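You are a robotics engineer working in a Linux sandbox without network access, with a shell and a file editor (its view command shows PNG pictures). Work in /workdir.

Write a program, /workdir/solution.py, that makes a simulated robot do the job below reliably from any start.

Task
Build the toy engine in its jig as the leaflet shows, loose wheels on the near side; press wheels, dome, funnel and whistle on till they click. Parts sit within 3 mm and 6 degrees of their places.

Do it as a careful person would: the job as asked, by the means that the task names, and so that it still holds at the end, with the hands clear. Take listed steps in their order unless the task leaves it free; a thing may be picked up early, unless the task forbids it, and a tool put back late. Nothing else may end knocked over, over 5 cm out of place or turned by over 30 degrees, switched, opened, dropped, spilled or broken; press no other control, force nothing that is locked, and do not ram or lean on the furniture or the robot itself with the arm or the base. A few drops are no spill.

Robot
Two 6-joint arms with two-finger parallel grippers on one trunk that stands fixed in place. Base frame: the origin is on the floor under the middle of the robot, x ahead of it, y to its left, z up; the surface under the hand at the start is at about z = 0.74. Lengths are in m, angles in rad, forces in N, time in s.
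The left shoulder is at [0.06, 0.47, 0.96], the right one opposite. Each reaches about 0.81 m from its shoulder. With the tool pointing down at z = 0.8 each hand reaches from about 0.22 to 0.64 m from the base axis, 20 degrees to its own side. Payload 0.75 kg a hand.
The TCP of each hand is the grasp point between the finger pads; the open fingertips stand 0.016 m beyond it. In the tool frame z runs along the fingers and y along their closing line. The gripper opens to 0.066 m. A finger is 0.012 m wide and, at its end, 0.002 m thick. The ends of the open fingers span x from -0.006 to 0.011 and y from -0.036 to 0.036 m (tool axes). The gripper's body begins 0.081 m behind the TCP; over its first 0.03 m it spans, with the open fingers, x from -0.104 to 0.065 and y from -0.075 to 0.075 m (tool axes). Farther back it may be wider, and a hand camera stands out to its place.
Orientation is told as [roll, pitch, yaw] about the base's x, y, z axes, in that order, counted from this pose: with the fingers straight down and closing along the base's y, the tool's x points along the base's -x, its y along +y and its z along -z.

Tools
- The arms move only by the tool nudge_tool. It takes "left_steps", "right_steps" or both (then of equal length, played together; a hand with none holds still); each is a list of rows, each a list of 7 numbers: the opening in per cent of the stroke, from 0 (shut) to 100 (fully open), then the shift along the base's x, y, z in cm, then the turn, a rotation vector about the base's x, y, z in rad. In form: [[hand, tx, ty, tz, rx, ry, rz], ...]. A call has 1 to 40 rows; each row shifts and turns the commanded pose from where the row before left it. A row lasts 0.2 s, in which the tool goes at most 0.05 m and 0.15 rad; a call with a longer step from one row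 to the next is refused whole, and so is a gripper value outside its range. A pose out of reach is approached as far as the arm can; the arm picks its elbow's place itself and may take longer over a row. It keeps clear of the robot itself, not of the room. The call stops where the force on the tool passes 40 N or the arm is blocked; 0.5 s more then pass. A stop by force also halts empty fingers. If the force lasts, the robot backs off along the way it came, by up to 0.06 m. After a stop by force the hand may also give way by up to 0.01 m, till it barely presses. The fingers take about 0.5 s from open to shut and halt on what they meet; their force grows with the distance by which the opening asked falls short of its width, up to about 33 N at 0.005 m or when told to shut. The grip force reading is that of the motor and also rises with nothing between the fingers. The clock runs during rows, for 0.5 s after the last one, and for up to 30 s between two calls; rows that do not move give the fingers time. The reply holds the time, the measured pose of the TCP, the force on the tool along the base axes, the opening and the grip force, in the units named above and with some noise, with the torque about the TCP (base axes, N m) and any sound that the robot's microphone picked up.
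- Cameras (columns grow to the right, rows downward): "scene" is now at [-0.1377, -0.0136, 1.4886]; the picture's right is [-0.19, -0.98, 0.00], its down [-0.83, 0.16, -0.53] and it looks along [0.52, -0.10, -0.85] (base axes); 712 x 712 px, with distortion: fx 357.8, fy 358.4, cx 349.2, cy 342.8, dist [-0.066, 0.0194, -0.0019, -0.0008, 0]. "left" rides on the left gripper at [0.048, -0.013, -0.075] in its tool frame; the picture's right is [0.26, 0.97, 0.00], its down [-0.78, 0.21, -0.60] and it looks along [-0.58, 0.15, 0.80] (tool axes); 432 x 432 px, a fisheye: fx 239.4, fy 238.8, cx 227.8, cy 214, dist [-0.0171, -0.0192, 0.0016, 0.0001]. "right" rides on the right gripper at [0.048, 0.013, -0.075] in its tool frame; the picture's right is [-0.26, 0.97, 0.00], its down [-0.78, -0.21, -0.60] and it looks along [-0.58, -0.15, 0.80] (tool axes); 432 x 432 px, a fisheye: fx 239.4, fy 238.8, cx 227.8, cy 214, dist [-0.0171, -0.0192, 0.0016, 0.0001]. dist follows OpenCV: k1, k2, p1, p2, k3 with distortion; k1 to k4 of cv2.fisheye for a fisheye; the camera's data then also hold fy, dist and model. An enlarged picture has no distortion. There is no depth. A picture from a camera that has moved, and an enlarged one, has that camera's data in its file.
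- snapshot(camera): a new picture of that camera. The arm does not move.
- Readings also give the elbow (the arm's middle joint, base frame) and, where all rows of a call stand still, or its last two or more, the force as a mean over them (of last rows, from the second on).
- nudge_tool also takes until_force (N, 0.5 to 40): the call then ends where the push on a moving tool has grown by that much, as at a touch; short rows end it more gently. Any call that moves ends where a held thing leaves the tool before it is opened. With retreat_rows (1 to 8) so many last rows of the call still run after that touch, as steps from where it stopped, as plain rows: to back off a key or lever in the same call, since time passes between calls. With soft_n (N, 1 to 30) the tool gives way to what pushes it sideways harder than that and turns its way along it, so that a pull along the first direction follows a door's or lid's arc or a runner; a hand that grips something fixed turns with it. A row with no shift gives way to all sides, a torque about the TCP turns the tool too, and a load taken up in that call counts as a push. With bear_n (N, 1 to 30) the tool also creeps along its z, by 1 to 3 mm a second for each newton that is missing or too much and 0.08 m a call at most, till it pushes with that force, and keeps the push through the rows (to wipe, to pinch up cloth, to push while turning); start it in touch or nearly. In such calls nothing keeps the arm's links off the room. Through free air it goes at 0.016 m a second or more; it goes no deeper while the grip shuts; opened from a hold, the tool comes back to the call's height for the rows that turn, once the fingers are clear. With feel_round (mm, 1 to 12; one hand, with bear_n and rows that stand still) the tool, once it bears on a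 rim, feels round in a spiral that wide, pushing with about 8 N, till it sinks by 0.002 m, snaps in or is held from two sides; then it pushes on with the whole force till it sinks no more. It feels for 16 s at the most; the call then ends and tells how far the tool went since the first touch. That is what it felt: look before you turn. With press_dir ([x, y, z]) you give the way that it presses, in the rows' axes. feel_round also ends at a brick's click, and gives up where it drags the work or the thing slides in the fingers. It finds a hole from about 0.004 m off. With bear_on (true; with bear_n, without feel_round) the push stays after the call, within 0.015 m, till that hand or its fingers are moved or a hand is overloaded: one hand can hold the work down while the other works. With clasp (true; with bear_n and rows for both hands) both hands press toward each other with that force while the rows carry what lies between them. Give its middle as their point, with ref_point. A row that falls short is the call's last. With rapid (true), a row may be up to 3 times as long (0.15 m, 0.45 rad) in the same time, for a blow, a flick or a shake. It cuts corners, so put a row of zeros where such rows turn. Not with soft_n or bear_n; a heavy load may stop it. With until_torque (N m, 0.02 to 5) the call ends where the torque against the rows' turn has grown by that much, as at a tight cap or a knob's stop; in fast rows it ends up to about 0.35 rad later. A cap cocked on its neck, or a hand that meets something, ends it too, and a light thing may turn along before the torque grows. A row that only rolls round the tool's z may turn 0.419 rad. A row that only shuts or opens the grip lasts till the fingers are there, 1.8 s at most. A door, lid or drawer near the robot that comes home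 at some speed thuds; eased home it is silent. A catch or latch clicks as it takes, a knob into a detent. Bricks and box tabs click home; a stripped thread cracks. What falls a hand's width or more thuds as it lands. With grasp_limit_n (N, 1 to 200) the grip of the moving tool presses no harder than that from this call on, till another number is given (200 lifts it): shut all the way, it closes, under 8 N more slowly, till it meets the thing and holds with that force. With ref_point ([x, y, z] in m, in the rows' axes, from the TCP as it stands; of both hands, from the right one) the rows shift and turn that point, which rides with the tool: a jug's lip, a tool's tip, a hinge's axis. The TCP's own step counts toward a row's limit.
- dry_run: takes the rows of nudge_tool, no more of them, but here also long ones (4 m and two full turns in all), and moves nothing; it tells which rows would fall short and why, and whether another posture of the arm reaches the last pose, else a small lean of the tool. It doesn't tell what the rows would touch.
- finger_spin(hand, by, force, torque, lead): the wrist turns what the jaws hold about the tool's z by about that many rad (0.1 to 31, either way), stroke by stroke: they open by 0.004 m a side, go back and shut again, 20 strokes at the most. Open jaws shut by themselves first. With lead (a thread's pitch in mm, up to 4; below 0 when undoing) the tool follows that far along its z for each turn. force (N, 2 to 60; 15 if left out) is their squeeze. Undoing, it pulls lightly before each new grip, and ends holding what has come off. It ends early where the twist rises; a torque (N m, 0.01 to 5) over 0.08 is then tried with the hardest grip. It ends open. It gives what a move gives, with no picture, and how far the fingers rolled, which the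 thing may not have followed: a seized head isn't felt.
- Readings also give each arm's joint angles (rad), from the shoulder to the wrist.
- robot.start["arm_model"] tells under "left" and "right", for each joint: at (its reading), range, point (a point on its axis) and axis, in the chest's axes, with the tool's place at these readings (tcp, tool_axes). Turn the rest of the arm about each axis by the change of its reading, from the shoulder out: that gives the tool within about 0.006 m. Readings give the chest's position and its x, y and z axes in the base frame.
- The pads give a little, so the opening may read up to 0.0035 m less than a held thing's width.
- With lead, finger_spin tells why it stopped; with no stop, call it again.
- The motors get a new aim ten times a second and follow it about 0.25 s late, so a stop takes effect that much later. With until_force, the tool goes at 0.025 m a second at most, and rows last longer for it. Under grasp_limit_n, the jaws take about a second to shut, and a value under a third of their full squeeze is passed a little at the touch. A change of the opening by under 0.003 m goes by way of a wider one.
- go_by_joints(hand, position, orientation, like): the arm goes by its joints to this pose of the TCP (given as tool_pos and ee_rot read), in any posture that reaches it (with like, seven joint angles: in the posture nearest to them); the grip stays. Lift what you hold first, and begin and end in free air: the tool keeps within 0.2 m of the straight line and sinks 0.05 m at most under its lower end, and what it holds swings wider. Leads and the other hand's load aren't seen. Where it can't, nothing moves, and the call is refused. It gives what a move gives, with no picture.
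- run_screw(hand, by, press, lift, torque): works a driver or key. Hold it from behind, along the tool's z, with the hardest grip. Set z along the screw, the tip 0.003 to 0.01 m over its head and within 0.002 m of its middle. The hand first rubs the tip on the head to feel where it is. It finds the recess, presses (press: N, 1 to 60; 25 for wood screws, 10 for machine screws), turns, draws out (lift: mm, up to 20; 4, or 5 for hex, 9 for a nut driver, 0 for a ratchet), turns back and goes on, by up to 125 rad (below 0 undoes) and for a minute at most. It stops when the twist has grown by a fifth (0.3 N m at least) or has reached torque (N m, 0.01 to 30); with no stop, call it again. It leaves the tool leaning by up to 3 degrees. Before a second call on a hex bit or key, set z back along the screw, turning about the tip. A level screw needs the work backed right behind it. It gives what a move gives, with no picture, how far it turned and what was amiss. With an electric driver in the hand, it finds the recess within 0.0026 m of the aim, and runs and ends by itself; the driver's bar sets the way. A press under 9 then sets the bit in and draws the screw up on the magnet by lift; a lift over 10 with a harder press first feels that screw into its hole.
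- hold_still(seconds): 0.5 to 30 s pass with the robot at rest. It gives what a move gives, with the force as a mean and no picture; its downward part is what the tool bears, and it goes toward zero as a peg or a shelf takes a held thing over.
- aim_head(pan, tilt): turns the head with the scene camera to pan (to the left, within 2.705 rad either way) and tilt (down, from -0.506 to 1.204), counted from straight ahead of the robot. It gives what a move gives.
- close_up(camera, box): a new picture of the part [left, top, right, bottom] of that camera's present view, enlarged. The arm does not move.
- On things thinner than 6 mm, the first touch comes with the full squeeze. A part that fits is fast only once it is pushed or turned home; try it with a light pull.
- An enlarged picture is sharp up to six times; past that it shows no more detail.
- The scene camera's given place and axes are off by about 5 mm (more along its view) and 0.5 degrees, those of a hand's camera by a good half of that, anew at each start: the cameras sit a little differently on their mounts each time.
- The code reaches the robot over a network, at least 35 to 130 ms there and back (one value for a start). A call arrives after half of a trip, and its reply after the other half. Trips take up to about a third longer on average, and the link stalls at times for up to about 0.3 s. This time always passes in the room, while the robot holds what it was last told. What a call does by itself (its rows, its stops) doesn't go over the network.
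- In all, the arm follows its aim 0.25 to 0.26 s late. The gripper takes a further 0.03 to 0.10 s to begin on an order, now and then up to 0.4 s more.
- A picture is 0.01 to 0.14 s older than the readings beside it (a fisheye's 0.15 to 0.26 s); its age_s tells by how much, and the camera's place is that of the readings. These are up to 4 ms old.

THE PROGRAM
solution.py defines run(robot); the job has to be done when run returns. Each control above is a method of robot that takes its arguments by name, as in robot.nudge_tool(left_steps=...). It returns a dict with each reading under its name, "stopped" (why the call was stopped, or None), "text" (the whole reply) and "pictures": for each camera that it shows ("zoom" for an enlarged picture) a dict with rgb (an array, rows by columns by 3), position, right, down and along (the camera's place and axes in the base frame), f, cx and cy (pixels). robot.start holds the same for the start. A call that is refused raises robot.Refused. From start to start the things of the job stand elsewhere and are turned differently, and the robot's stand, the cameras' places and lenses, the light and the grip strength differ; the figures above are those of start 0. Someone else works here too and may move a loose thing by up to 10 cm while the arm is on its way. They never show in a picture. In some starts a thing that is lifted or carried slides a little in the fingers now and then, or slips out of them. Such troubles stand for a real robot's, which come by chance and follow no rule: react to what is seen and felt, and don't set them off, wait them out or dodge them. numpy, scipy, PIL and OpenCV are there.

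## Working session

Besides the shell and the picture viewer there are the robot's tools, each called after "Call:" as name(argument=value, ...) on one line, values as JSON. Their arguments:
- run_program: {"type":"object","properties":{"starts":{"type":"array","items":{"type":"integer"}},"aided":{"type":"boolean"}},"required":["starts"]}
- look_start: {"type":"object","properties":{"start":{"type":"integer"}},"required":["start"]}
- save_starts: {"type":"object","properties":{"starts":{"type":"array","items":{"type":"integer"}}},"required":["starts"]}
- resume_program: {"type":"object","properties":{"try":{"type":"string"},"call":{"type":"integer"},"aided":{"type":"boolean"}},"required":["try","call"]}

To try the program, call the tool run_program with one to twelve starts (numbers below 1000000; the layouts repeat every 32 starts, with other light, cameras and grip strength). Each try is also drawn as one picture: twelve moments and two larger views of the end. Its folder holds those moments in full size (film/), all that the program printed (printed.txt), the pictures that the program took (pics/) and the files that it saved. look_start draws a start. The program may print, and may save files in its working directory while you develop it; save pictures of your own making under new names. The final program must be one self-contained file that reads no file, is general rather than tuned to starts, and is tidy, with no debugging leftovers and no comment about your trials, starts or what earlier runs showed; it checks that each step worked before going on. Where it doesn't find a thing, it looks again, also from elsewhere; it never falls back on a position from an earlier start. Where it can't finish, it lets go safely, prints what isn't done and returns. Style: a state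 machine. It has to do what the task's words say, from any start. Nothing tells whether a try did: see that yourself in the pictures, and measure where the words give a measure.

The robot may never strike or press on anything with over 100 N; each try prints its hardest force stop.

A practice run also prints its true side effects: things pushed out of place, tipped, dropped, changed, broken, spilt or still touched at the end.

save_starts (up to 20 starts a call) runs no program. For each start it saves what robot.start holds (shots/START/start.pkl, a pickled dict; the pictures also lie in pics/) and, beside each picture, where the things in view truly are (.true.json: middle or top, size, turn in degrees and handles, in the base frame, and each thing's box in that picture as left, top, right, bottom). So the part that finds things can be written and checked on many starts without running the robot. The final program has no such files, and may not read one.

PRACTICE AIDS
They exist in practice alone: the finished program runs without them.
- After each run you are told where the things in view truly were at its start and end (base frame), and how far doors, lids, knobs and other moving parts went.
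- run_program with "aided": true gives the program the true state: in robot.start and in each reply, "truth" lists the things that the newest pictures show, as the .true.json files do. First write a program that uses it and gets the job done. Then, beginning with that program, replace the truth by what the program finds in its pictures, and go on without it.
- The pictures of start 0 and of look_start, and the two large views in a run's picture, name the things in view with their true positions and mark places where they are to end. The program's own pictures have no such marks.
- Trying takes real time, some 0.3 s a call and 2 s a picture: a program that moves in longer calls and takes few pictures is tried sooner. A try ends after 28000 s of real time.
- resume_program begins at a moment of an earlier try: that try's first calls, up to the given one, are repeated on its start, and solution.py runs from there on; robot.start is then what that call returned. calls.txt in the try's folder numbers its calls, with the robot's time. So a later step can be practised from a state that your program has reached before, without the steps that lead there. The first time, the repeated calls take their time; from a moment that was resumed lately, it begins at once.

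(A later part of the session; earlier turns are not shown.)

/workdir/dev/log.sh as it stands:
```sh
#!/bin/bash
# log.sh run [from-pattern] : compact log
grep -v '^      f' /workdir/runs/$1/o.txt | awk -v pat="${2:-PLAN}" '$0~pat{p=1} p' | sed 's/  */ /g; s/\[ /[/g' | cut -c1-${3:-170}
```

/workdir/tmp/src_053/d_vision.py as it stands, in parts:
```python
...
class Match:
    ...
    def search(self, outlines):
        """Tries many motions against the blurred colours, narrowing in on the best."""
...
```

```bash
cd /workdir; cat dev/mont.py; python3 dev/mont.py 2 648 runs/053_start10 v157.jpg v158.jpg v170.jpg v183.jpg; cat src/d_vision.py
```

```text
import sys,glob
from PIL import Image, ImageDraw
def mont(files,cols,size,out='/workdir/tmp/m.png'):
    rows=(len(files)+cols-1)//cols
    W=Image.new('RGB',(cols*size,rows*size))
    for i,f in enumerate(files):
        im=Image.open(f).convert('RGB'); s=size/max(im.size); im=im.resize((int(im.size[0]*s),int(im.size[1]*s)),Image.LANCZOS)
        ImageDraw.Draw(im).text((3,3),f.split('/')[-1][:-4],fill=(255,0,255))
        W.paste(im,((i%cols)*size,(i//cols)*size))
    W.save(out)
if __name__=='__main__':
    cols,size,d=int(sys.argv[1]),int(sys.argv[2]),sys.argv[3]
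    fs=[]
    for a in sys.argv[4:]:
        if a.isdigit(): fs+=sorted(glob.glob(f'{d}/pics/{int(a):03d}_*.png'))
        else: fs+=sorted(glob.glob(f'{d}/{a}'))
    mont(fs,cols,size)
# ----------------------------------------------------------------------------- pictures

# The colours of each material from shade to glare, in a picture whose mat has the colour MAT.
MAT = np.array([100.0, 110.0, 106.0])
PALETTE = {
    "mat": [(46, 52, 48), (62, 70, 65), (82, 90, 86), (94, 107, 106), (110, 117, 112), (111, 126, 126), (132, 146, 144)],
    "wood": [(84, 62, 36), (120, 94, 60), (131, 114, 86), (173, 143, 108), (165, 150, 122), (206, 193, 167), (235, 225, 205)],
    "walnut": [(28, 16, 6), (46, 26, 5), (86, 55, 28), (95, 67, 46), (104, 80, 66), (139, 125, 124), (185, 182, 188)],
    "red": [(60, 10, 3), (96, 18, 5), (173, 52, 36), (163, 67, 59), (170, 100, 96), (168, 122, 124)],
    "yellow": [(80, 62, 4), (133, 108, 3), (198, 166, 27), (206, 176, 66), (179, 161, 86)],
    "green": [(6, 36, 10), (14, 59, 15), (30, 90, 42), (66, 130, 83), (114, 162, 136)],
    "blue": [(2, 26, 64), (16, 52, 93), (43, 99, 176), (102, 139, 202), (74, 96, 125)],
    "white": [(156, 164, 170), (175, 195, 207), (210, 213, 218), (235, 244, 251)],
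    "black": [(6, 9, 10), (16, 14, 9), (21, 18, 25), (41, 37, 41), (49, 48, 55), (83, 87, 97), (120, 124, 138)],
}
COLOURS = list(PALETTE)


def tone(rgb):
    """Colour coordinates in which shade counts for little."""
    total = rgb.sum(-1) + 45
    return np.stack([(rgb[..., 0] - rgb[..., 1]) / total, (rgb[..., 1] - rgb[..., 2]) / total,
                     0.075 * np.log(total)], -1).astype(np.float32)


def colour_table():
    """The chance of each material for every colour on a grid of 64 levels a channel. Walnut in glare looks white."""
    levels = np.arange(64) ** 2 / 11.0
    colours = np.stack(np.meshgrid(levels, levels, levels, indexing="ij"), -1).reshape(-1, 3)
    gaps = np.stack([cKDTree(tone(np.concatenate([np.linspace(a, b, 12) for a, b in zip(ramp, ramp[1:])]))).query(tone(colours))[0]
                     for ramp in PALETTE.values()])
    weights = np.exp((gaps.min(0) - gaps) / (0.004 + 1.0 / (colours.sum(1) + 45)))
    chances, glaring = weights / weights.sum(0), np.ix_([COLOURS.index("walnut"), COLOURS.index("white")], colours.sum(1) > 520)
    chances[glaring] = chances[glaring].sum(0)
    return chances.astype(np.float32)


COLOUR_TABLE = colour_table()


class View:
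    """A picture with its lens and the pose at which its camera is believed to be."""

    def __init__(self, picture):
        left, _, right = np.linalg.svd(np.c_[picture["right"], picture["down"], picture["along"]])
        self.pose = self.given = pose(picture["position"], left @ right)
        self.image = cv2.GaussianBlur(np.asarray(picture["rgb"], np.float32), (0, 0), 0.7)
        self.size = np.array(self.image.shape[1::-1])
        self.focal = np.array([picture["f"], picture.get("fy", picture["f"])])
        self.centre = np.array([picture["cx"], picture["cy"]])
        self.fisheye = picture.get("model") == "fisheye"
        self.dist = np.asarray(picture.get("dist", np.zeros(5)), float)
        self.mat, self.codes, self.chances, self.fingers = MAT, None, {}, []

    def ride(self, arm):
        """Takes the camera's pose, and the fingers in front of it, from an arm."""
        self.pose, self.fingers = arm.calibration.camera(arm.hand, arm.q)[0], finger_bodies(arm.tool, arm.gap)

    @property
    def eye(self):
        return self.pose[:3, 3]

    def project(self, points):
        x, y, z = np.moveaxis((np.asarray(points) - self.eye) @ self.pose[:3, :3], -1, 0)
        k = self.dist
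        if self.fisheye:
            across = np.maximum(np.hypot(x, y), 1e-9)
            angle = np.arctan2(across, z)
            scale = angle * np.polyval([k[3], k[2], k[1], k[0], 1], np.minimum(angle, 1.5) ** 2) / across
            return np.stack([x * scale, y * scale], -1) * self.focal + self.centre
        a, b = x / np.maximum(z, 1e-3), y / np.maximum(z, 1e-3)
        r2 = a * a + b * b
        scale = 1 + k[0] * r2 + k[1] * r2 * r2
        return np.stack([a * scale + 2 * k[2] * a * b + k[3] * (r2 + 2 * a * a),
                         b * scale + k[2] * (r2 + 2 * b * b) + 2 * k[3] * a * b], -1) * self.focal + self.centre

    def shows(self, pixels, margin=4):
        inside = ((pixels > margin) & (pixels < self.size - 1 - margin)).all(-1)
        if self.fisheye:
            inside &= np.linalg.norm(pixels - self.centre, axis=-1) < 0.93 * self.focal[0]
        return inside

    def balance(self, points, guess=None):
        """Takes the colour of the mat from points that mostly lie on it: the commonest one there, or what is like a guess."""
        pixels = self.project(points)
        colours = sample(self.image, pixels[self.shows(pixels)])
        colours = colours[colours.sum(1) > 90]
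        if len(colours) > 30:
            tones, every = tone(colours) * (1, 1, 0.35), len(colours) // 300 + 1
            guess = colours[(cdist(tones[::every], tones) < 0.012).sum(1).argmax() * every] if guess is None else guess
            colours = colours[np.linalg.norm(tones - tone(guess) * (1, 1, 0.35), axis=1) < 0.025]
        self.mat = np.median(colours, 0) if len(colours) > 30 else MAT if guess is None else guess
        self.codes, self.chances = None, {}

    def chance(self, colour, blur=0.0):
        """For each pixel, the chance that it shows this material."""
        if self.codes is None:
            levels = np.sqrt(self.image * (11 * MAT / self.mat).astype(np.float32)).round().clip(0, 63).astype(np.int32)
            self.codes = (levels[..., 0] * 64 + levels[..., 1]) * 64 + levels[..., 2]
        if (colour, blur) not in self.chances:
            self.chances[colour, blur] = (cv2.GaussianBlur(self.chance(colour), (0, 0), blur) if blur
                                          else COLOUR_TABLE[COLOURS.index(colour)][self.codes])
        return self.chances[colour, blur]


def sample(image, pixels):
    """Reads an image between its pixels."""
    count = int(np.prod(pixels.shape[:-1]))
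    flat = np.zeros((-(-max(count, 1) // 1024) * 1024, 2), np.float32)
    flat[:count] = pixels.reshape(-1, 2)
    values = cv2.remap(image, flat.reshape(-1, 1024, 2), None, cv2.INTER_LINEAR, borderMode=cv2.BORDER_REPLICATE)
    return values.reshape((-1,) + image.shape[2:])[:count].reshape(pixels.shape[:-1] + image.shape[2:])


class Outline:
    """The points on the edges of some bodies that a view should show."""

    def __init__(self, view, bodies, hiders, moved, spacing=4.0):
        self.view = view
        eye = apply(inv(moved), view.eye)
        points, tangents, outward, rim, colours = (np.concatenate(column) for column in
                                                   zip(*(self.trace(body, eye, moved, spacing) for body in bodies)))
        keep = view.shows(view.project(apply(moved, points)))
        for body in bodies:
            keep[keep] = ~body.hides(eye, points[keep])
        for body in hiders:
            keep[keep] = ~body.hides(view.eye, apply(moved, points[keep]), skin=0.1 * MM - body.margin)
        points, tangents, outward, rim, colours = (column[keep] for column in (points, tangents, outward, rim, colours))
        beside = points + outward * (2.5 / view.focal[0]) * np.linalg.norm(points - eye, axis=1, keepdims=True)
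        beyond = eye + unit(beside - eye) * 1.5
        for body, start, ends in [(b, eye, beyond) for b in bodies] + [(b, view.eye, apply(moved, beyond)) for b in hiders]:
            alike = rim & (colours == COLOURS.index(body.colour))
            if alike.any():
                rim[alike] = ~body.hides(start, ends[alike], skin=0)
        self.points, self.tangents, self.outward, self.rim, self.colours = points, tangents, outward, rim, colours

    def trace(self, body, eye, moved, spacing):
        """Points, directions and outward sides of the body's edges; rims are where it ends in the picture."""
        shape, turn = body.shape, body.pose[:3, :3]
        sight = apply(inv(body.pose), eye) - shape.ends.mean(1)
        facing = np.einsum("ekj,ej->ek", shape.normals, sight) > 0
        rim = (facing[:, 0] != facing[:, 1]) & (shape.kinds != VALLEY)
        edges = np.flatnonzero(rim | (facing.all(1) & (shape.kinds != SMOOTH)))
        ends = apply(body.pose, shape.ends[edges])
        lengths = np.linalg.norm(np.diff(self.view.project(apply(moved, ends)), axis=1)[:, 0], axis=1)
        total = np.r_[0, np.cumsum(np.minimum(lengths, 600))]
        marks = np.arange(spacing / 2, total[-1], spacing)
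        which = np.searchsorted(total, marks) - 1
        share = ((marks - total[which]) / np.diff(total)[which])[:, None]
        points = ends[which, 0] * (1 - share) + ends[which, 1] * share
        tangents = unit(ends[which, 1] - ends[which, 0])
        outward = unit(np.cross(tangents, eye - points))
        outward *= np.where((outward * (shape.normals[edges[which]].sum(1) @ turn.T)).sum(1) < 0, -1, 1)[:, None]
        return points, tangents, outward, rim[edges[which]], np.full(len(points), COLOURS.index(body.colour))

    def linearise(self, moved, pivot, spread):
        """Pixels, outward normals, and how the pixels move with each column of the spread."""
        points, turn = apply(moved, self.points), moved[:3, :3]
        pixels = self.view.project(points)
        slopes = np.stack([self.view.project(points + 1e-5 * axis) - pixels for axis in (X, Y, Z)], -1) / 1e-5
        along = unit(np.einsum("nij,nj->ni", slopes, self.tangents @ turn.T))
        normals = np.c_[along[:, 1], -along[:, 0]]
        normals *= np.sign(np.einsum("ni,nij,nj->n", normals, slopes, self.outward @ turn.T))[:, None]
        speeds = spread[:3].T[None] + np.cross(spread[3:].T[None], (points - apply(moved, pivot))[:, None])
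        return pixels, normals, np.einsum("nij,nkj->nik", slopes, speeds)

    def own_colour(self, pixels, blur=0.0, among=slice(None)):
        """The chance, at some pixels for each point, of that point's own material."""
        colours, out = self.colours[among], np.zeros(pixels.shape[:-1], np.float32)
        for colour in np.unique(colours):
            out[colours == colour] = sample(self.view.chance(COLOURS[colour], blur), pixels[colours == colour])
        return out

    def contrast(self, pixels, normals, blur, among):
        """How well the two sides of each point differ: by its material on a rim, else by any colour."""
        inner, outer = pixels - normals * (1.5 + blur), pixels + normals * (1.5 + blur)
        if self.rim[among].all():
            return self.own_colour(inner, blur, among) - self.own_colour(outer, blur, among)
        step = np.linalg.norm(sample(self.view.image, pixels - normals * 1.2) - sample(self.view.image, pixels + normals * 1.2), axis=-1)
        return step / (step + 12)

    def edges(self, pixels, normals, reach):
        """Where edges of the picture cross each normal, and how well each suits the point."""
        steps = np.arange(-reach - 3, reach + 3.1, 0.5)
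        line = pixels[:, None] + normals[:, None] * steps[:, None]
        along = np.c_[-normals[:, 1], normals[:, 0]][:, None] * 1.5
        values = sum(sample(self.view.image, line + k * along) for k in (-1, 0, 1)) * (MAT / self.view.mat / 3)
        slope = np.linalg.norm(values[:, 6:-4] - values[:, 4:-6], axis=2)
        before, here, after = slope[:, :-2], slope[:, 1:-1], slope[:, 2:]
        peak = (here > before) & (here >= after) & (here > 2.5)
        offsets = steps[6:-6] + np.where(peak, 0.25 * (before - after) / np.minimum(before - 2 * here + after, -1e-6), 0)
        own = self.own_colour(line)
        inside, outside = np.maximum(own[:, :-12], own[:, 3:-9]), np.minimum(own[:, 12:], own[:, 9:-3])
        suits = np.where(self.rim[:, None], 0.1 + 0.9 * (0.25 + 0.75 * inside) * (1 - outside),
                         0.1 + 0.4 * np.maximum(inside, outside))
        return offsets, np.where(peak, here / (here + 8), 0) * suits


class Match:
    """The rigid motion that lays the outlines of some bodies onto what the views show.

    The columns of spread are the likely motions about the pivot, one standard deviation each.
    Rims lead the match, unless it is plain: then all edges count, as for wood in front of wood."""

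    def __init__(self, views, bodies, hiders, pivot, spread, plain=False):
        self.views, self.bodies, self.hiders, self.plain = views, bodies, hiders, plain
        self.pivot, self.spread = np.asarray(pivot, float), spread
        self.amounts = np.zeros(spread.shape[1])
        self.information = np.eye(spread.shape[1])
        self.score, self.count = 0.0, 0
        outlines = self.outlines()
        if sum(self.leading(outline).sum() for outline in outlines) >= 8:
            if self.search(outlines):
                outlines = self.outlines()
            self.refine(outlines, 7, (1.5, 1.2) if plain else (3.0, 2.5, 2.0, 1.5))
            self.refine(self.outlines(), 4, (1.5, 1.2, 1.0, 0.8, 0.8))

    @property
    def motion(self):
        return motion(self.spread @ self.amounts, self.pivot)

    @property
    def covariance(self):
        return self.spread @ np.linalg.inv(self.information) @ self.spread.T

    def outlines(self):
        return [Outline(view, self.bodies, self.hiders, self.motion, 2.0 if self.plain else 4.0) for view in self.views]

    def leading(self, outline):
        return outline.rim | self.plain

    def search(self, outlines):
        """Tries many motions against the blurred colours, narrowing in on the best."""
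        random, size = np.random.default_rng(0), len(self.amounts)
        doubt, searched = np.eye(size), False
        for _ in range(9):
            parts = []
            for outline in outlines:
                rims = np.flatnonzero(self.leading(outline))
                rims = rims[::len(rims) // 160 + 1]
                parts.append([outline, rims] + [column[rims] for column in outline.linearise(self.motion, self.pivot, self.spread)])
            width = np.median(np.concatenate([np.linalg.norm(part[4] @ doubt, axis=(1, 2)) for part in parts]))
            if width < (0.8 if self.plain else 2.0):
                break
            blur = float(2 ** np.clip(np.floor(np.log2(width / 3)), 0, 3))
            tries = random.standard_normal((900, size)) @ doubt.T * 1.2
            merit = -0.004 * ((self.amounts + tries) ** 2).sum(1)
            for outline, rims, pixels, normals, speeds in parts:
                contrast = outline.contrast(pixels[:, None] + np.einsum("nik,tk->nti", speeds, tries), normals[:, None], blur, rims)
                merit += contrast.sum(0) / sum(len(part[1]) for part in parts)
            best = tries[np.argsort(-merit)[:25]]
            centre = best[:8].mean(0)
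            doubt = np.linalg.cholesky((best - centre).T @ (best - centre) / len(best) + 0.04 * doubt @ doubt.T)
            self.amounts, searched = self.amounts + centre, True
        return searched

    def refine(self, outlines, reach, widths):
        """Draws the outline to the nearest suitable edges, with a narrowing tolerance in pixels."""
        rows = []
        for outline in outlines:
            pixels, normals, speeds = outline.linearise(self.motion, self.pivot, self.spread)
            rows.append((np.einsum("ni,nik->nk", normals, speeds), *outline.edges(pixels, normals, reach), self.leading(outline)))
        slopes, offsets, strengths, rim = (np.concatenate(column) for column in zip(*rows))
        if not rim.any():
            return
        start = self.amounts
        for width in widths:
            misses = offsets - (slopes @ (self.amounts - start))[:, None]
            pulls = strengths * np.exp(-0.5 * (misses / width) ** 2)
            total = pulls.sum(1)
            weights = total / (total + 0.12) * np.where(rim, 1, 0.6)
            trust = weights / (0.5 * width) ** 2 / max(1, weights.sum() / 60)
            self.information = slopes.T @ (slopes * trust[:, None]) + np.eye(len(start))
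            pull = slopes.T @ (trust * (pulls * misses).sum(1) / (total + 1e-9)) - self.amounts
            self.amounts = self.amounts + np.linalg.solve(self.information, pull)
        found = (strengths * np.exp(-0.5 * (misses / 1.2) ** 2)).max(1)
        self.score, self.count = float(np.minimum(found[rim] / 0.35, 1).mean()), int(rim.sum())


def spread_of(shift, turn):
    """Likely motions from standard deviations along and about the axes; zero rules a motion out."""
    sizes = np.r_[np.broadcast_to(shift, 3), np.broadcast_to(turn, 3)]
    return np.diag(sizes)[:, sizes > 0]
```

View /workdir/tmp/m.png

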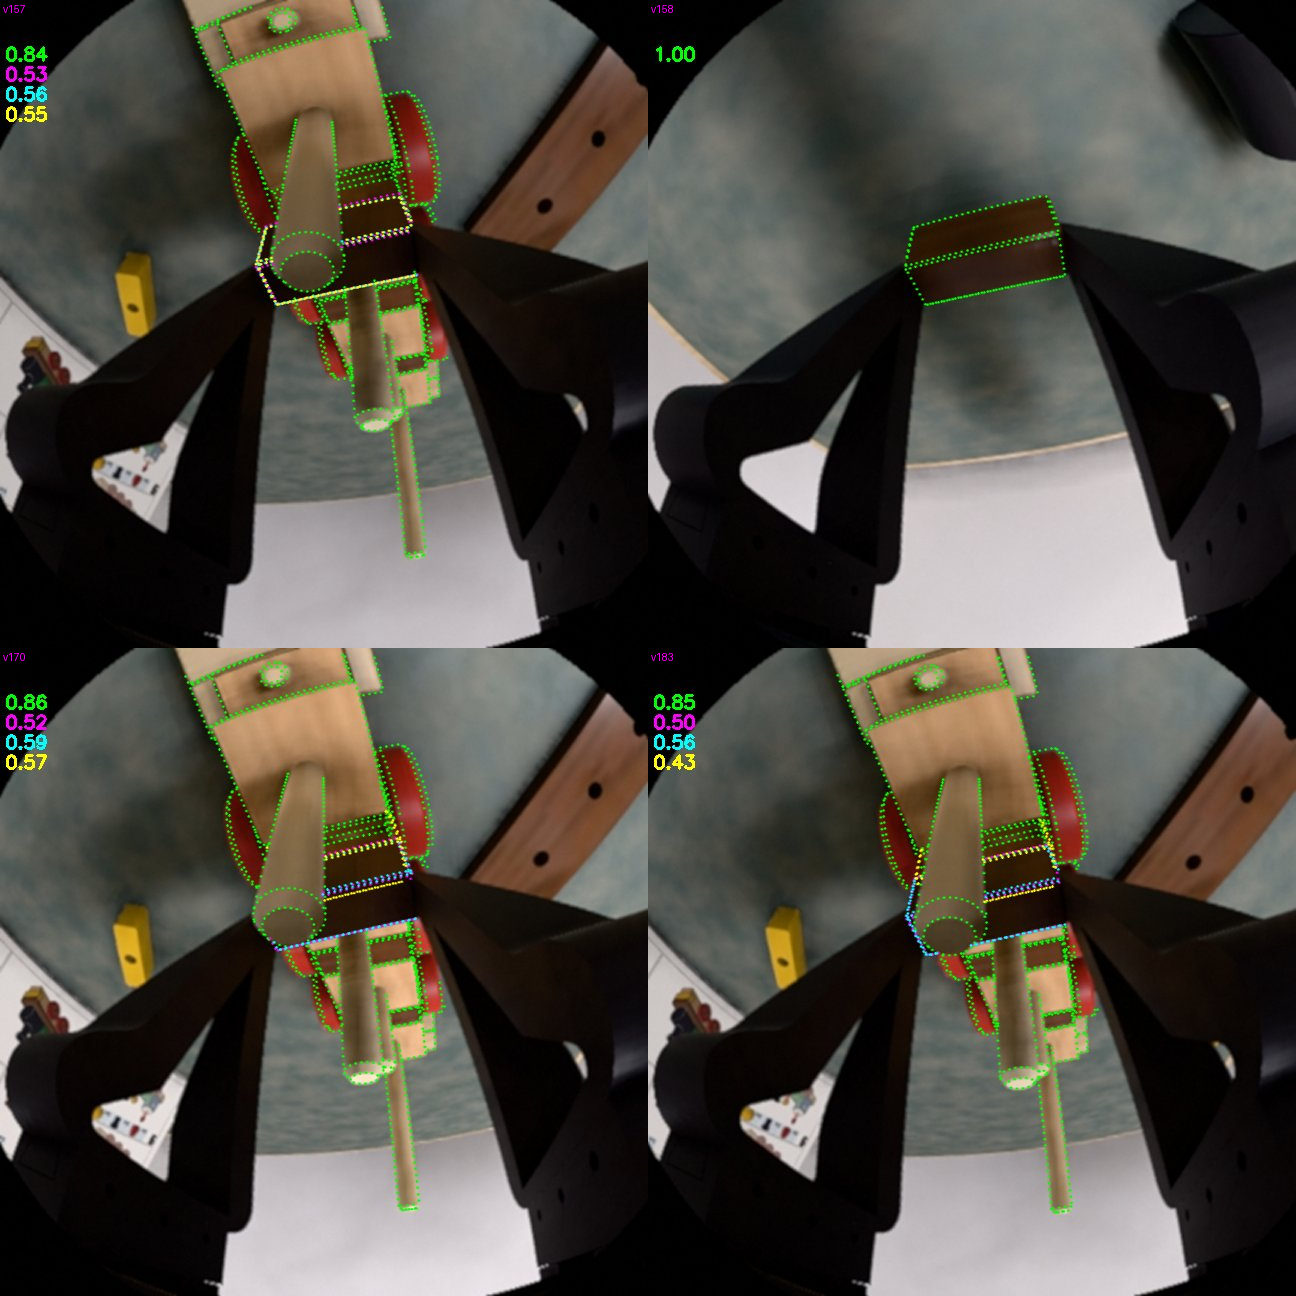

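```bash
cd /workdir; dev/log.sh 053_start1 'PLAN s317' 170 | head -60; echo; dev/log.sh 053_start1 'PLAN s781' 170 | head -42
```

```text
 532 PLAN s317 [the wheel at +0 mm] wheel at [312. 149.] left lean 36>54 w 44.0 cost 0.6+2.0 FIT 1s
 532 PICK call 317 real 565
 550 locate wheel v62 1.00/55 True [-0.2 -0.8 0.2 0. 0. 0. ]
 553 locate wheel v63 1.00/68 True [0.1 -0.2 -0.2 0. 0. 0. ]
 554 settle n 0 [-0.6 0.3 -0.4 -4.6 -1.9 -1.9]
 555 settle n 1 [-0. -0. 0.2 -3.8 -4.7 2.2]
 556 gap 0.0 -> 41.6
 558 FIT call 331 real 583
 568 engine v64 0.86/228 [-0.4 0.3 0.1]
 568 held v64 0.98 n 44 True [-0.1 0. -0.1 0.4 -1.3 -1.4] gap 41.6
 568 axle v65 0.69/487 True tip [-33.5 1. 34.4] tilt 2.3
 572 settle n 3 [-0.7 -0.7 -0.2 -1. 1.6 -3.1]
 573 bore v67 0.76/101 True tip in wheel [-0. -1. -8.6] in jig [-33.7 0.9 35. ]
 576 bore v69 0.74/125 True tip in wheel [0. -0.4 -5.1] in jig [-33.8 0.8 35.3]
 578 bore v71 0.51/157 True tip in wheel [-0.1 0.9 -1.8] in jig [-33.7 0.9 35. ]
 581 bore v73 0.52/145 True tip in wheel [0.5 0.7 -2.1] in jig [-33.6 0.8 34.9]
 583 bore v75 0.61/122 True tip in wheel [1.3 -0. -2.8] in jig [-33.4 0.7 35.1]
 586 bore v77 0.69/95 True tip in wheel [0.9 -2.2 -2.4] in jig [-33.3 0.8 34.8]
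 588 bore v79 0.57/91 True tip in wheel [1.4 -1.8 -2.9] in jig [-33. 0.8 35.1]
 590 bore v81 0.58/127 True tip in wheel [0.8 -0.2 -2.7] in jig [-32.9 0.7 35.3]
 592 AX #373 29/1/86 32/2/84 28/1/88 ['fit', 'thread']
 593 AX #374 29/1/86 33/2/84 28/1/88 ['fit', 'thread']
 593 bore v83 0.32/198 False tip in wheel [-3.2 2.3 2.9] in jig [-32.9 0.7 35.3]
 594 AX #377 29/1/86 35/2/83 29/1/88 ['fit', 'thread']
 595 bore v85 0.41/188 True tip in wheel [0.6 -0.6 6.5] in jig [-34.2 -0.8 38.4]
 597 AX #381 29/1/86 - 29/1/88 ['fit', 'thread']
 598 bore v87 0.40/179 True tip in wheel [1.1 -1. 9.1] in jig [-35.4 -1.5 38.2]
 603 gap 55.7 -> 55.7
 604 INSPECT call 389 real 648
 604 TRUE the wheel at +0 mm [(array([-4., -4., -12.]), 90, -93.0)]
 605 engine v88 0.87/281 [-0.1 0.2 0.2]
 605 locate wheel v88 0.27/39 False [0. 0. 0. 0. 0. 0.]
 605 TROUBLE the wheel at +0 mm does not show in its place
 605 RECOVER call 391 real 650
 605 SURVEY call 391 real 650
 615 locate wheel v90 0.20/76 False [0. 0. 0. 0. 0. 0.]
 615 axle v90 0.87/184 True tip [-33.4 51.8 36.6] tilt 4.5
 615 axle v90 0.84/184 True tip [-34.3 -52.3 35.2] tilt 2.9
 615 review: unsecured ['the axle at +0 mm', 'the axle at +52 mm', 'the axle at -52 mm']
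 615 survey missing ['wheel'] fallen []
 635 search v97 []
 641 search v98 []
 655 search v99 []
 660 search v100 []
 678 search v101 [('wheel', array([504., -20., 746.]))]
 678 PLAN s424 [the axle at -52 mm] axle at [599. -1.] left lean 36>55 w 8.0 cost 4.6+2.0 FIT 1s
 678 PICK call 424 real 722
 689 locate axle v102 0.98/58 True [-0.2 -0.9 0.3 0. 0. 0. ]
 692 locate axle v103 0.89/47 True [0.6 0.1 0. 0. 0. 0. ]
 694 settle n 1 [-0.3 0.4 0. 2.7 2.8 2.2]
 695 settle n 1 [-0.6 -0.4 -0.7 4. 4.8 3. ]
 697 gap 0.0 -> 6.6
 698 FIT call 437 real 735
 709 engine v104 0.82/211 [-0.7 -0. 0.5]
 709 held v105 0.82 0.85 0.85 n 865 True [0. 0.2 -0.1 1. 8.7 -0.4] gap 6.5
 712 engine v106 0.79/230 [-0.7 0.2 0.6]
 712 held v107 0.82 0.86 0.86 n 807 True [0.2 0.2 -0.3 0.9 14.8 -0.4] gap 6.5
 714 adv True n 1 end 49.5 miss [0.6 -1.3 -46.3 -6.2 7.3 -2.4] lag [-1.4 1.1 -3.3]
 716 settle n 3 [-0.9 1.4 -0.2 5.5 5.6 1. ]
 722 AX #457 29/1/86 - 29/1/87 ['fit', 'lower', 'advance']

1165 PLAN s781 [the wheel at +0 mm] wheel at [522. 301.] left lean 36>54 w 44.0 cost 0.7+2.0 FIT 1s
1165 PICK call 781 real 1095
1182 locate wheel v154 1.00/54 True [-0.6 0.4 0.4 0. 0. 0. ]
1185 locate wheel v155 1.00/70 True [0.2 0.1 -0.1 0. 0. 0. ]
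1186 settle n 0 [0.1 0.5 -1.1 2.7 2.3 3.6]
1187 settle n 1 [-1. -1. -0.3 2.8 2.9 1.5]
1189 gap 0.0 -> 40.8
1190 FIT call 795 real 1108
1202 engine v156 0.86/222 [-0.3 -0.3 -0.2]
1202 held v156 0.99 n 45 True [2.1 -0. 1.7 -2.1 1.8 -1.6] gap 40.8
1202 axle v157 0.57/440 True tip [-32.4 -0.1 36.4] tilt 4.4
1207 settle n 4 [-0.7 0.4 -0.1 4.6 0.4 -3.5]
1208 bore v159 0.07/141 False tip in wheel [0.1 -0. -8. ] in jig [-32.4 -0.1 36.4]
1211 bore v161 0.10/121 False tip in wheel [-0.2 -2.3 -4.8] in jig [-32.4 -0.1 36.4]
1213 bore v163 0.15/168 False tip in wheel [0.1 0.6 -2.6] in jig [-32.4 -0.1 36.4]
1215 AX #818 29/2/85 37/5/68 28/1/88 ['fit', 'thread']
1216 AX #819 29/2/85 - 28/1/88 ['fit', 'thread']
1216 bore v165 0.07/134 False tip in wheel [0.5 0.2 2. ] in jig [-32.4 -0.1 36.4]
1218 bore v167 0.08/155 False tip in wheel [0.6 0.8 4.2] in jig [-32.4 -0.1 36.4]
1221 bore v169 0.09/204 False tip in wheel [0.2 -0.4 7.2] in jig [-32.4 -0.1 36.4]
1226 gap 58.3 -> 57.8
1227 INSPECT call 834 real 1149
1227 TRUE the wheel at +0 mm [(array([-31., -5., -21.]), 162, -27.0)]
1228 engine v170 0.91/277 [0. -0.2 0.1]
1228 locate wheel v170 0.15/46 False [0. 0. 0. 0. 0. 0.]
1228 TROUBLE the wheel at +0 mm does not show in its place
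1228 RECOVER call 836 real 1151
1228 SURVEY call 836 real 1151
1238 locate wheel v172 0.13/76 False [0. 0. 0. 0. 0. 0.]
1238 axle v172 0.88/182 True tip [-33.4 52.4 37.4] tilt 5.3
1238 axle v172 0.84/183 True tip [-34.5 -52.3 34.6] tilt 2.2
1238 review: unsecured ['the axle at +0 mm', 'the axle at +52 mm', 'the axle at -52 mm']
1238 survey missing [] fallen [('wheel', array([556., -452., 761.]))]
1238 PLAN s846 [the axle at -52 mm] axle at [596. -1.] left lean 36>55 w 8.0 cost 5.4+2.0 FIT 1s
1238 PICK call 846 real 1175
1255 locate axle v179 0.98/57 True [0.1 -0.2 0.5 0. 0. 0. ]
1258 locate axle v180 0.93/36 True [0.1 -0.2 0.2 0. 0. 0. ]
1260 settle n 1 [-1.2 0.6 0.6 -0.6 -2.6 0.6]
1263 settle n 4 [0.6 0.3 -0. -3.2 4.7 6.6]
1265 gap 0.0 -> 6.5
1266 AX #862 30/2/85 - 28/1/88 ['withdraw', 'glide']
1266 FIT call 862 real 1195
```

```bash
cd /workdir; python3 dev/mont.py 4 400 runs/053_start1 v065.jpg v067.jpg v071.jpg v077.jpg v081.jpg v083.jpg v085.jpg v087.jpg v157.jpg v159.jpg v161.jpg v163.jpg v165.jpg v167.jpg v169.jpg v156.jpg; cat dev/x2.py dev/x3.py
```

```text
W=[None]
def TW():
    j=_J[0]; p=apply(j.world.jig,(0,W[0].step.y,.033)); out=[]
    for name,dx in (('axle',0),('loose',-.028)):
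        t=[x for x in j.link.readings['truth'] if name in x['name'] and norm(np.array(x['centre'])-p-(dx,0,0))<.025]
        out+=[(round((x['centre'][0]-p[0])*1e3),round(x['centre'][2]*1e3),x['tilt']) for x in t]
    return out
def tips(a):
    J=inv(_J[0].world.jig)@a.tool; t=[apply(J,(PAD_MIDDLE,s*a.gap/2,FINGERTIP)) for s in (1,-1)]; t.sort(key=lambda v:-v[0]); return mm(np.r_[t[0][::2],t[1][::2]])
_p=Hands.pinch
def pinch(s,w,*a):
    W[0]=w
    try: _p(s,w,*a); P('PINCH',a,w.step,w.home,TW())
    finally: W[0]=None
Hands.pinch=pinch
wrapm(Arm,'bear',lambda s,r,a,k: W[0] and P('T',a[0].round(),tips(s),TW()))
wrapm(Arm,'set_gap',lambda s,r,a,k: W[0] and P('T gap',mm(s.gap),tips(s),TW()))
wrapm(Arm,'settle',lambda s,r,a,k: W[0] and P('T set',tips(s),TW()))
def TT(s,thing):
    t=[x for x in s.link.readings['truth'] if thing.kind.name.split()[-1] in x['name'] and ('loose' in x['name'])==(thing.kind is WHEEL) and ('roof' in x['name'])==(thing.kind is ROOF)]
    p=apply(s.world.jig@thing.step.place,thing.kind.middle); t.sort(key=lambda x:norm(np.array(x['centre'])-p))
    return [(mm(np.array(x['centre'])-p).round(),x['tilt'],x.get('yaw')) for x in t[:1]]
wrapm(Hands,'inspect',lambda s,r,a,k,pre=lambda s,t: P('TRUE',t.step,TT(s,t)): 0)
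_pf=Hands.push_flush
def push_flush(s,a):
    W[0]=a
    try: P('T before flush',TW()); _pf(s,a); P('T after flush',TW())
    finally: W[0]=None
Hands.push_flush=push_flush
def AXS():
    j=_J[0]; out=[]
    for y in SLOTS:
        p=apply(j.world.jig,(0,y*MM,.033)); t=[x for x in j.link.readings['truth'] if 'axle' in x['name'] and norm(np.array(x['centre'])-p)<.028 and x['tilt']>60]
        out+=['%d/%d/%d'%(round(x['centre'][0]*1e3)%100,round(x['centre'][2]*1e3)-773,x['tilt']) for x in t[:1]] or ['-']
    return ' '.join(out)
_ax=['']; _lc2=Link.call
def _call2(self,control,**a):
    r=_lc2(self,control,**a); j=_J[0]
    if j and j.world.jig is not None and j.world.next_step in STEPS[:7] and 'truth' in j.link.readings:
        s=AXS()
        if s!=_ax[0]: _ax[0]=s; P('AX #%d'%_calls[0],s,[f.name for f in traceback.extract_stack() if f.name in vars(Hands) or f.name in('advance','settle','glide','set_gap','bear')][-3:])
    return r
Link.call=_call2
_ra=Hands.rest_axle
def rest_axle(s,level):
    arm=s.load.arm; c=_calls[0]; _ra(s,level)
    P('RELEASE',arm.hand[0],_calls[0]-c,mm(apply(arm.tool,PADS)-apply(level,PADS)),'lag',mm(apply(arm.calibration.tool(arm.hand,arm.goal),PADS)-apply(arm.tool,PADS)),AXS())
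Hands.rest_axle=rest_axle
```

View /workdir/tmp/m.png

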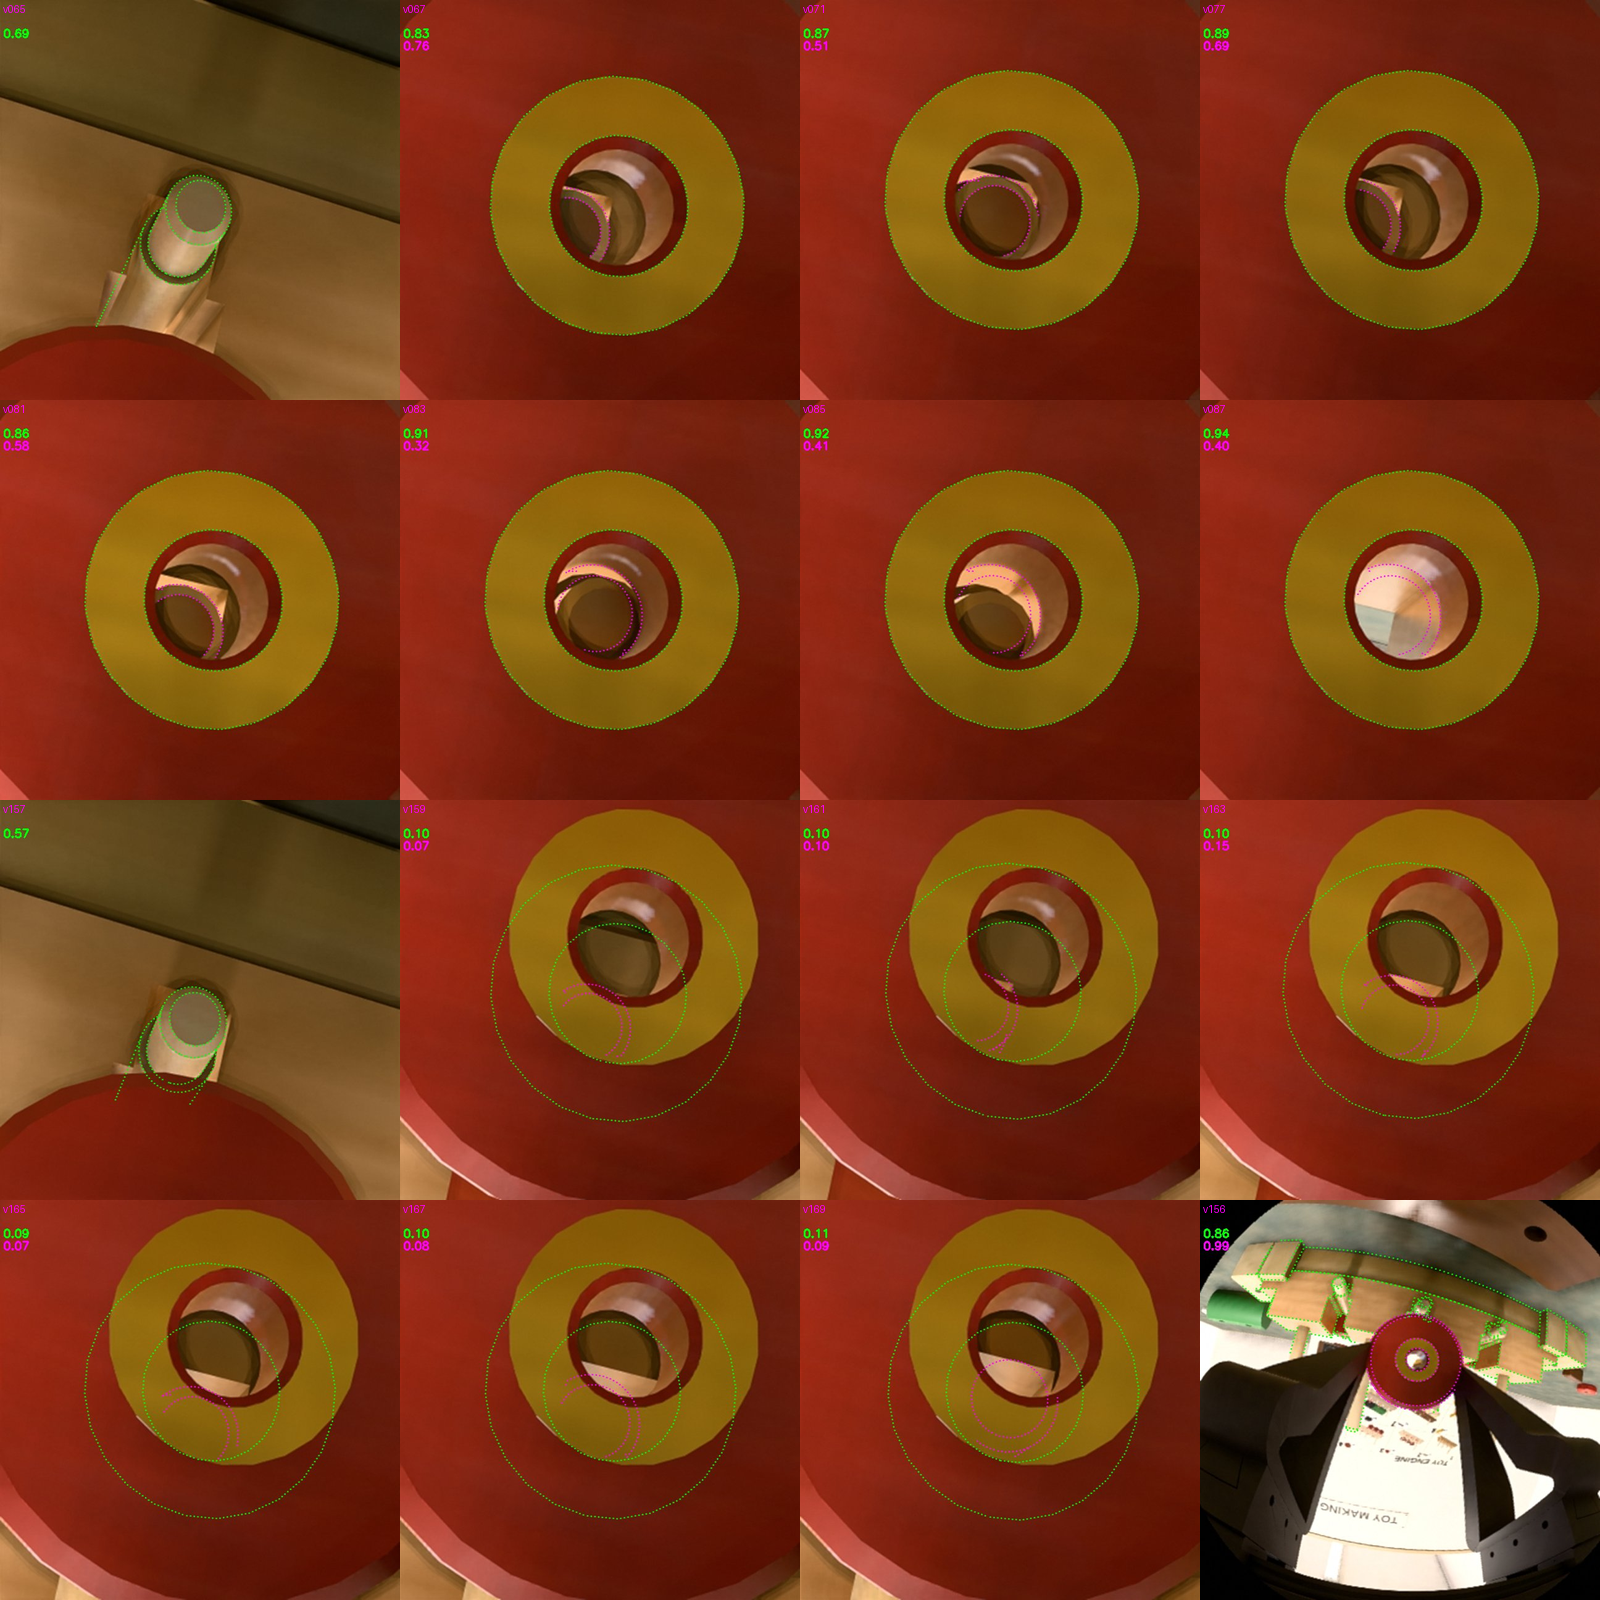

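```bash
cd /workdir; cat > dev/bore.py <<'E'
import re,sys,glob
for d in sorted(glob.glob(f'/workdir/runs/{sys.argv[1]}_start*')):
    cur=None
    for l in open(d+'/o.txt'):
        if 'PLAN' in l:
            if cur and len(cur)>1: print(d.split('start')[-1],' '.join(cur))
            m=re.search(r'wheel at ([+-]\d+) mm\].* (left|right) lean (\S+).*FIT',l); cur=[m[1]+m[2][0]+' '+m[3]] if m else None
        elif cur is not None:
            if ' bore ' in l:
                m=re.search(r'v\d+ (\S+)/\d+ (\w+) tip in wheel \[(.*?)\]',l); v=[float(x) for x in m[3].split()]
                cur.append('%.1f@%.0f%s'%((v[0]**2+v[1]**2)**.5,v[2],'' if m[2]=='True' else '?'))
            elif 'TROUBLE' in l: cur.append('T:'+l.split('TROUBLE')[1].strip()[-28:]); print(d.split('start')[-1],' '.join(cur)); cur=None
            elif ' TRUE ' in l: cur.append(re.search(r'array\((.*?)\)',l)[1].replace(' ','').replace('.',''))
E
python3 dev/bore.py 053
```

```text
1 +0l 36>54 1.0@-9 0.4@-5 0.9@-2 0.9@-2 1.3@-3 2.4@-2 2.3@-3 0.8@-3 3.9@3? 0.8@6 1.5@9 [-4,-4,-12] T:m does not show in its place
1 +0l 36>54 0.1@-8? 2.3@-5? 0.6@-3? 0.5@2? 1.0@4? 0.4@7? [-31,-5,-21] T:m does not show in its place
10 +0l 36>59 0.8@-10 1.4@-6 0.5@-3 0.3@2? 0.8@3? 0.4@6? 0.1@9 [-2,-6,0]
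10 +52l 36>55 0.4@-10 1.3@-7 0.6@-3 0.2@2? 0.8@5? 0.6@7? 0.3@9 [-2,-7,-1]
10 -52r 36>54 1.4@-10 0.9@-6 1.0@-3 0.9@-1 1.8@-2 0.4@-2 0.7@2? 0.7@4? 0.4@6? 0.1@9 [-0,-6,-1]
12 +0l 36>54 0.7@-9 0.1@-6 0.5@-3 0.7@2? 0.7@5? 0.1@7 [-12,4,0]
12 +52l 36>55 0.1@-10 0.6@-7 1.2@-3 1.1@-2 1.1@-3 1.5@-2 0.7@-2 1.1@2? 1.6@5? 0.4@7? 0.2@9 [-12,6,-1]
12 -52l 36>54 0.4@-10 1.3@-6 1.5@-2 2.2@-4 2.5@-2 1.5@-2 0.9@-3 1.4@4? 1.3@5? 0.3@8 [-11,4,-1] T:el at +0 mm does not go home
14 +0l 36>59 1.2@-9 0.4@-6 0.8@-2 0.6@-2 1.6@2? 0.4@4? 0.6@6? 0.1@9 [-11,8,-1]
14 +52l 24>67 0.1@-9 0.2@-6 0.6@-3 0.6@2? 0.4@3? 0.2@7? 0.2@10 [-11,8,-1]
14 -52r 30>60 0.6@-10 0.9@-7 0.8@-3 1.3@-2 1.2@-2 0.9@-3 0.6@3 0.6@6 0.5@8 [-10,8,0] T:l at +52 mm does not go home
14 +52r 27>54 T:he wheel is not where it was
2 +0l 36>55 T:he wheel is not where it was
2 +0l 36>55 0.5@-10 0.6@-7 0.6@-3 0.5@2? 1.0@5? 0.5@8? [-1,-1,0]
2 +52l 36>54 0.3@-10 0.7@-7 0.2@-3 0.6@2? 0.5@4? 0.4@7 [-4,-2,-1]
2 -52l 36>55 0.3@-10 0.3@-6 0.3@-3 0.5@3? 0.2@5? 0.2@8 [-2,-2,0]
3 +0l 36>55 0.4@-10 2.2@-7 1.2@-5 0.2@-3 1.6@2? 0.2@4? 0.6@7? 0.1@9 [-7,-8,0]
3 +52l 36>55 1.8@-8 1.0@-5 0.4@-4 0.2@-2 0.6@3? 0.5@5? 0.4@7? 0.4@10 [-6,-8,0]
3 -52r 36>55 1.6@-8 2.2@-6 0.7@-2? 0.4@2? 0.5@4? 0.7@6? 0.4@9 [-4,-8,0]
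5 +0l 36>54 0.4@-9 1.6@-5 0.3@-2 2.3@1? 0.5@4? 0.2@4 0.3@7? 0.1@7 [4,-11,0]
5 +52l 36>54 0.7@-10 1.2@-6 1.2@-2 1.7@-3 0.5@-2 1.9@2? 0.4@4 0.3@7? 0.2@7 [4,-12,-1]
5 -52l 36>55 1.2@-8? 0.9@-6? 1.1@-2? 0.8@-2? 1.0@-2? 1.0@-2? 0.6@-2? 1.6@-3? 1.9@-3? 2.1@-2? T:es not line up with its axle
5 -52l 36>55 0.6@-10 0.1@-6 0.3@-2 0.7@2? 1.0@4? 0.4@7 [5,-12,-1]
6 +0l 36>54 0.4@-10 0.5@-7 1.1@-4 0.8@-2 1.4@1? 0.7@4? 1.2@6? 0.2@9 [-3,4,-1]
6 +52l 36>55 0.4@-9 0.6@-6 0.9@-2 0.2@-2 0.9@2? 0.8@4? 0.5@6? 0.2@9 [-3,4,0]
6 -52l 36>54 0.6@-10 0.6@-7 1.4@-2 0.5@-4 0.3@2? 0.9@4? 0.4@6? 0.1@9 [-5,5,0] T:hing holds the right hand up
9 +0r 36>55 1.0@-9 0.4@-6 1.1@-2 0.6@-2 0.4@3? 0.2@4? 0.3@8 [-1,9,-1]
9 +52l 36>55 0.8@-9 0.2@-6 1.3@-3 0.7@-2 0.9@3? 0.4@5? 0.1@8 [-0,9,-1]
9 -52r 36>54 0.3@-10 0.7@-7 0.1@-3 0.4@3? 0.4@4? 0.4@7? [0,9,0]
```

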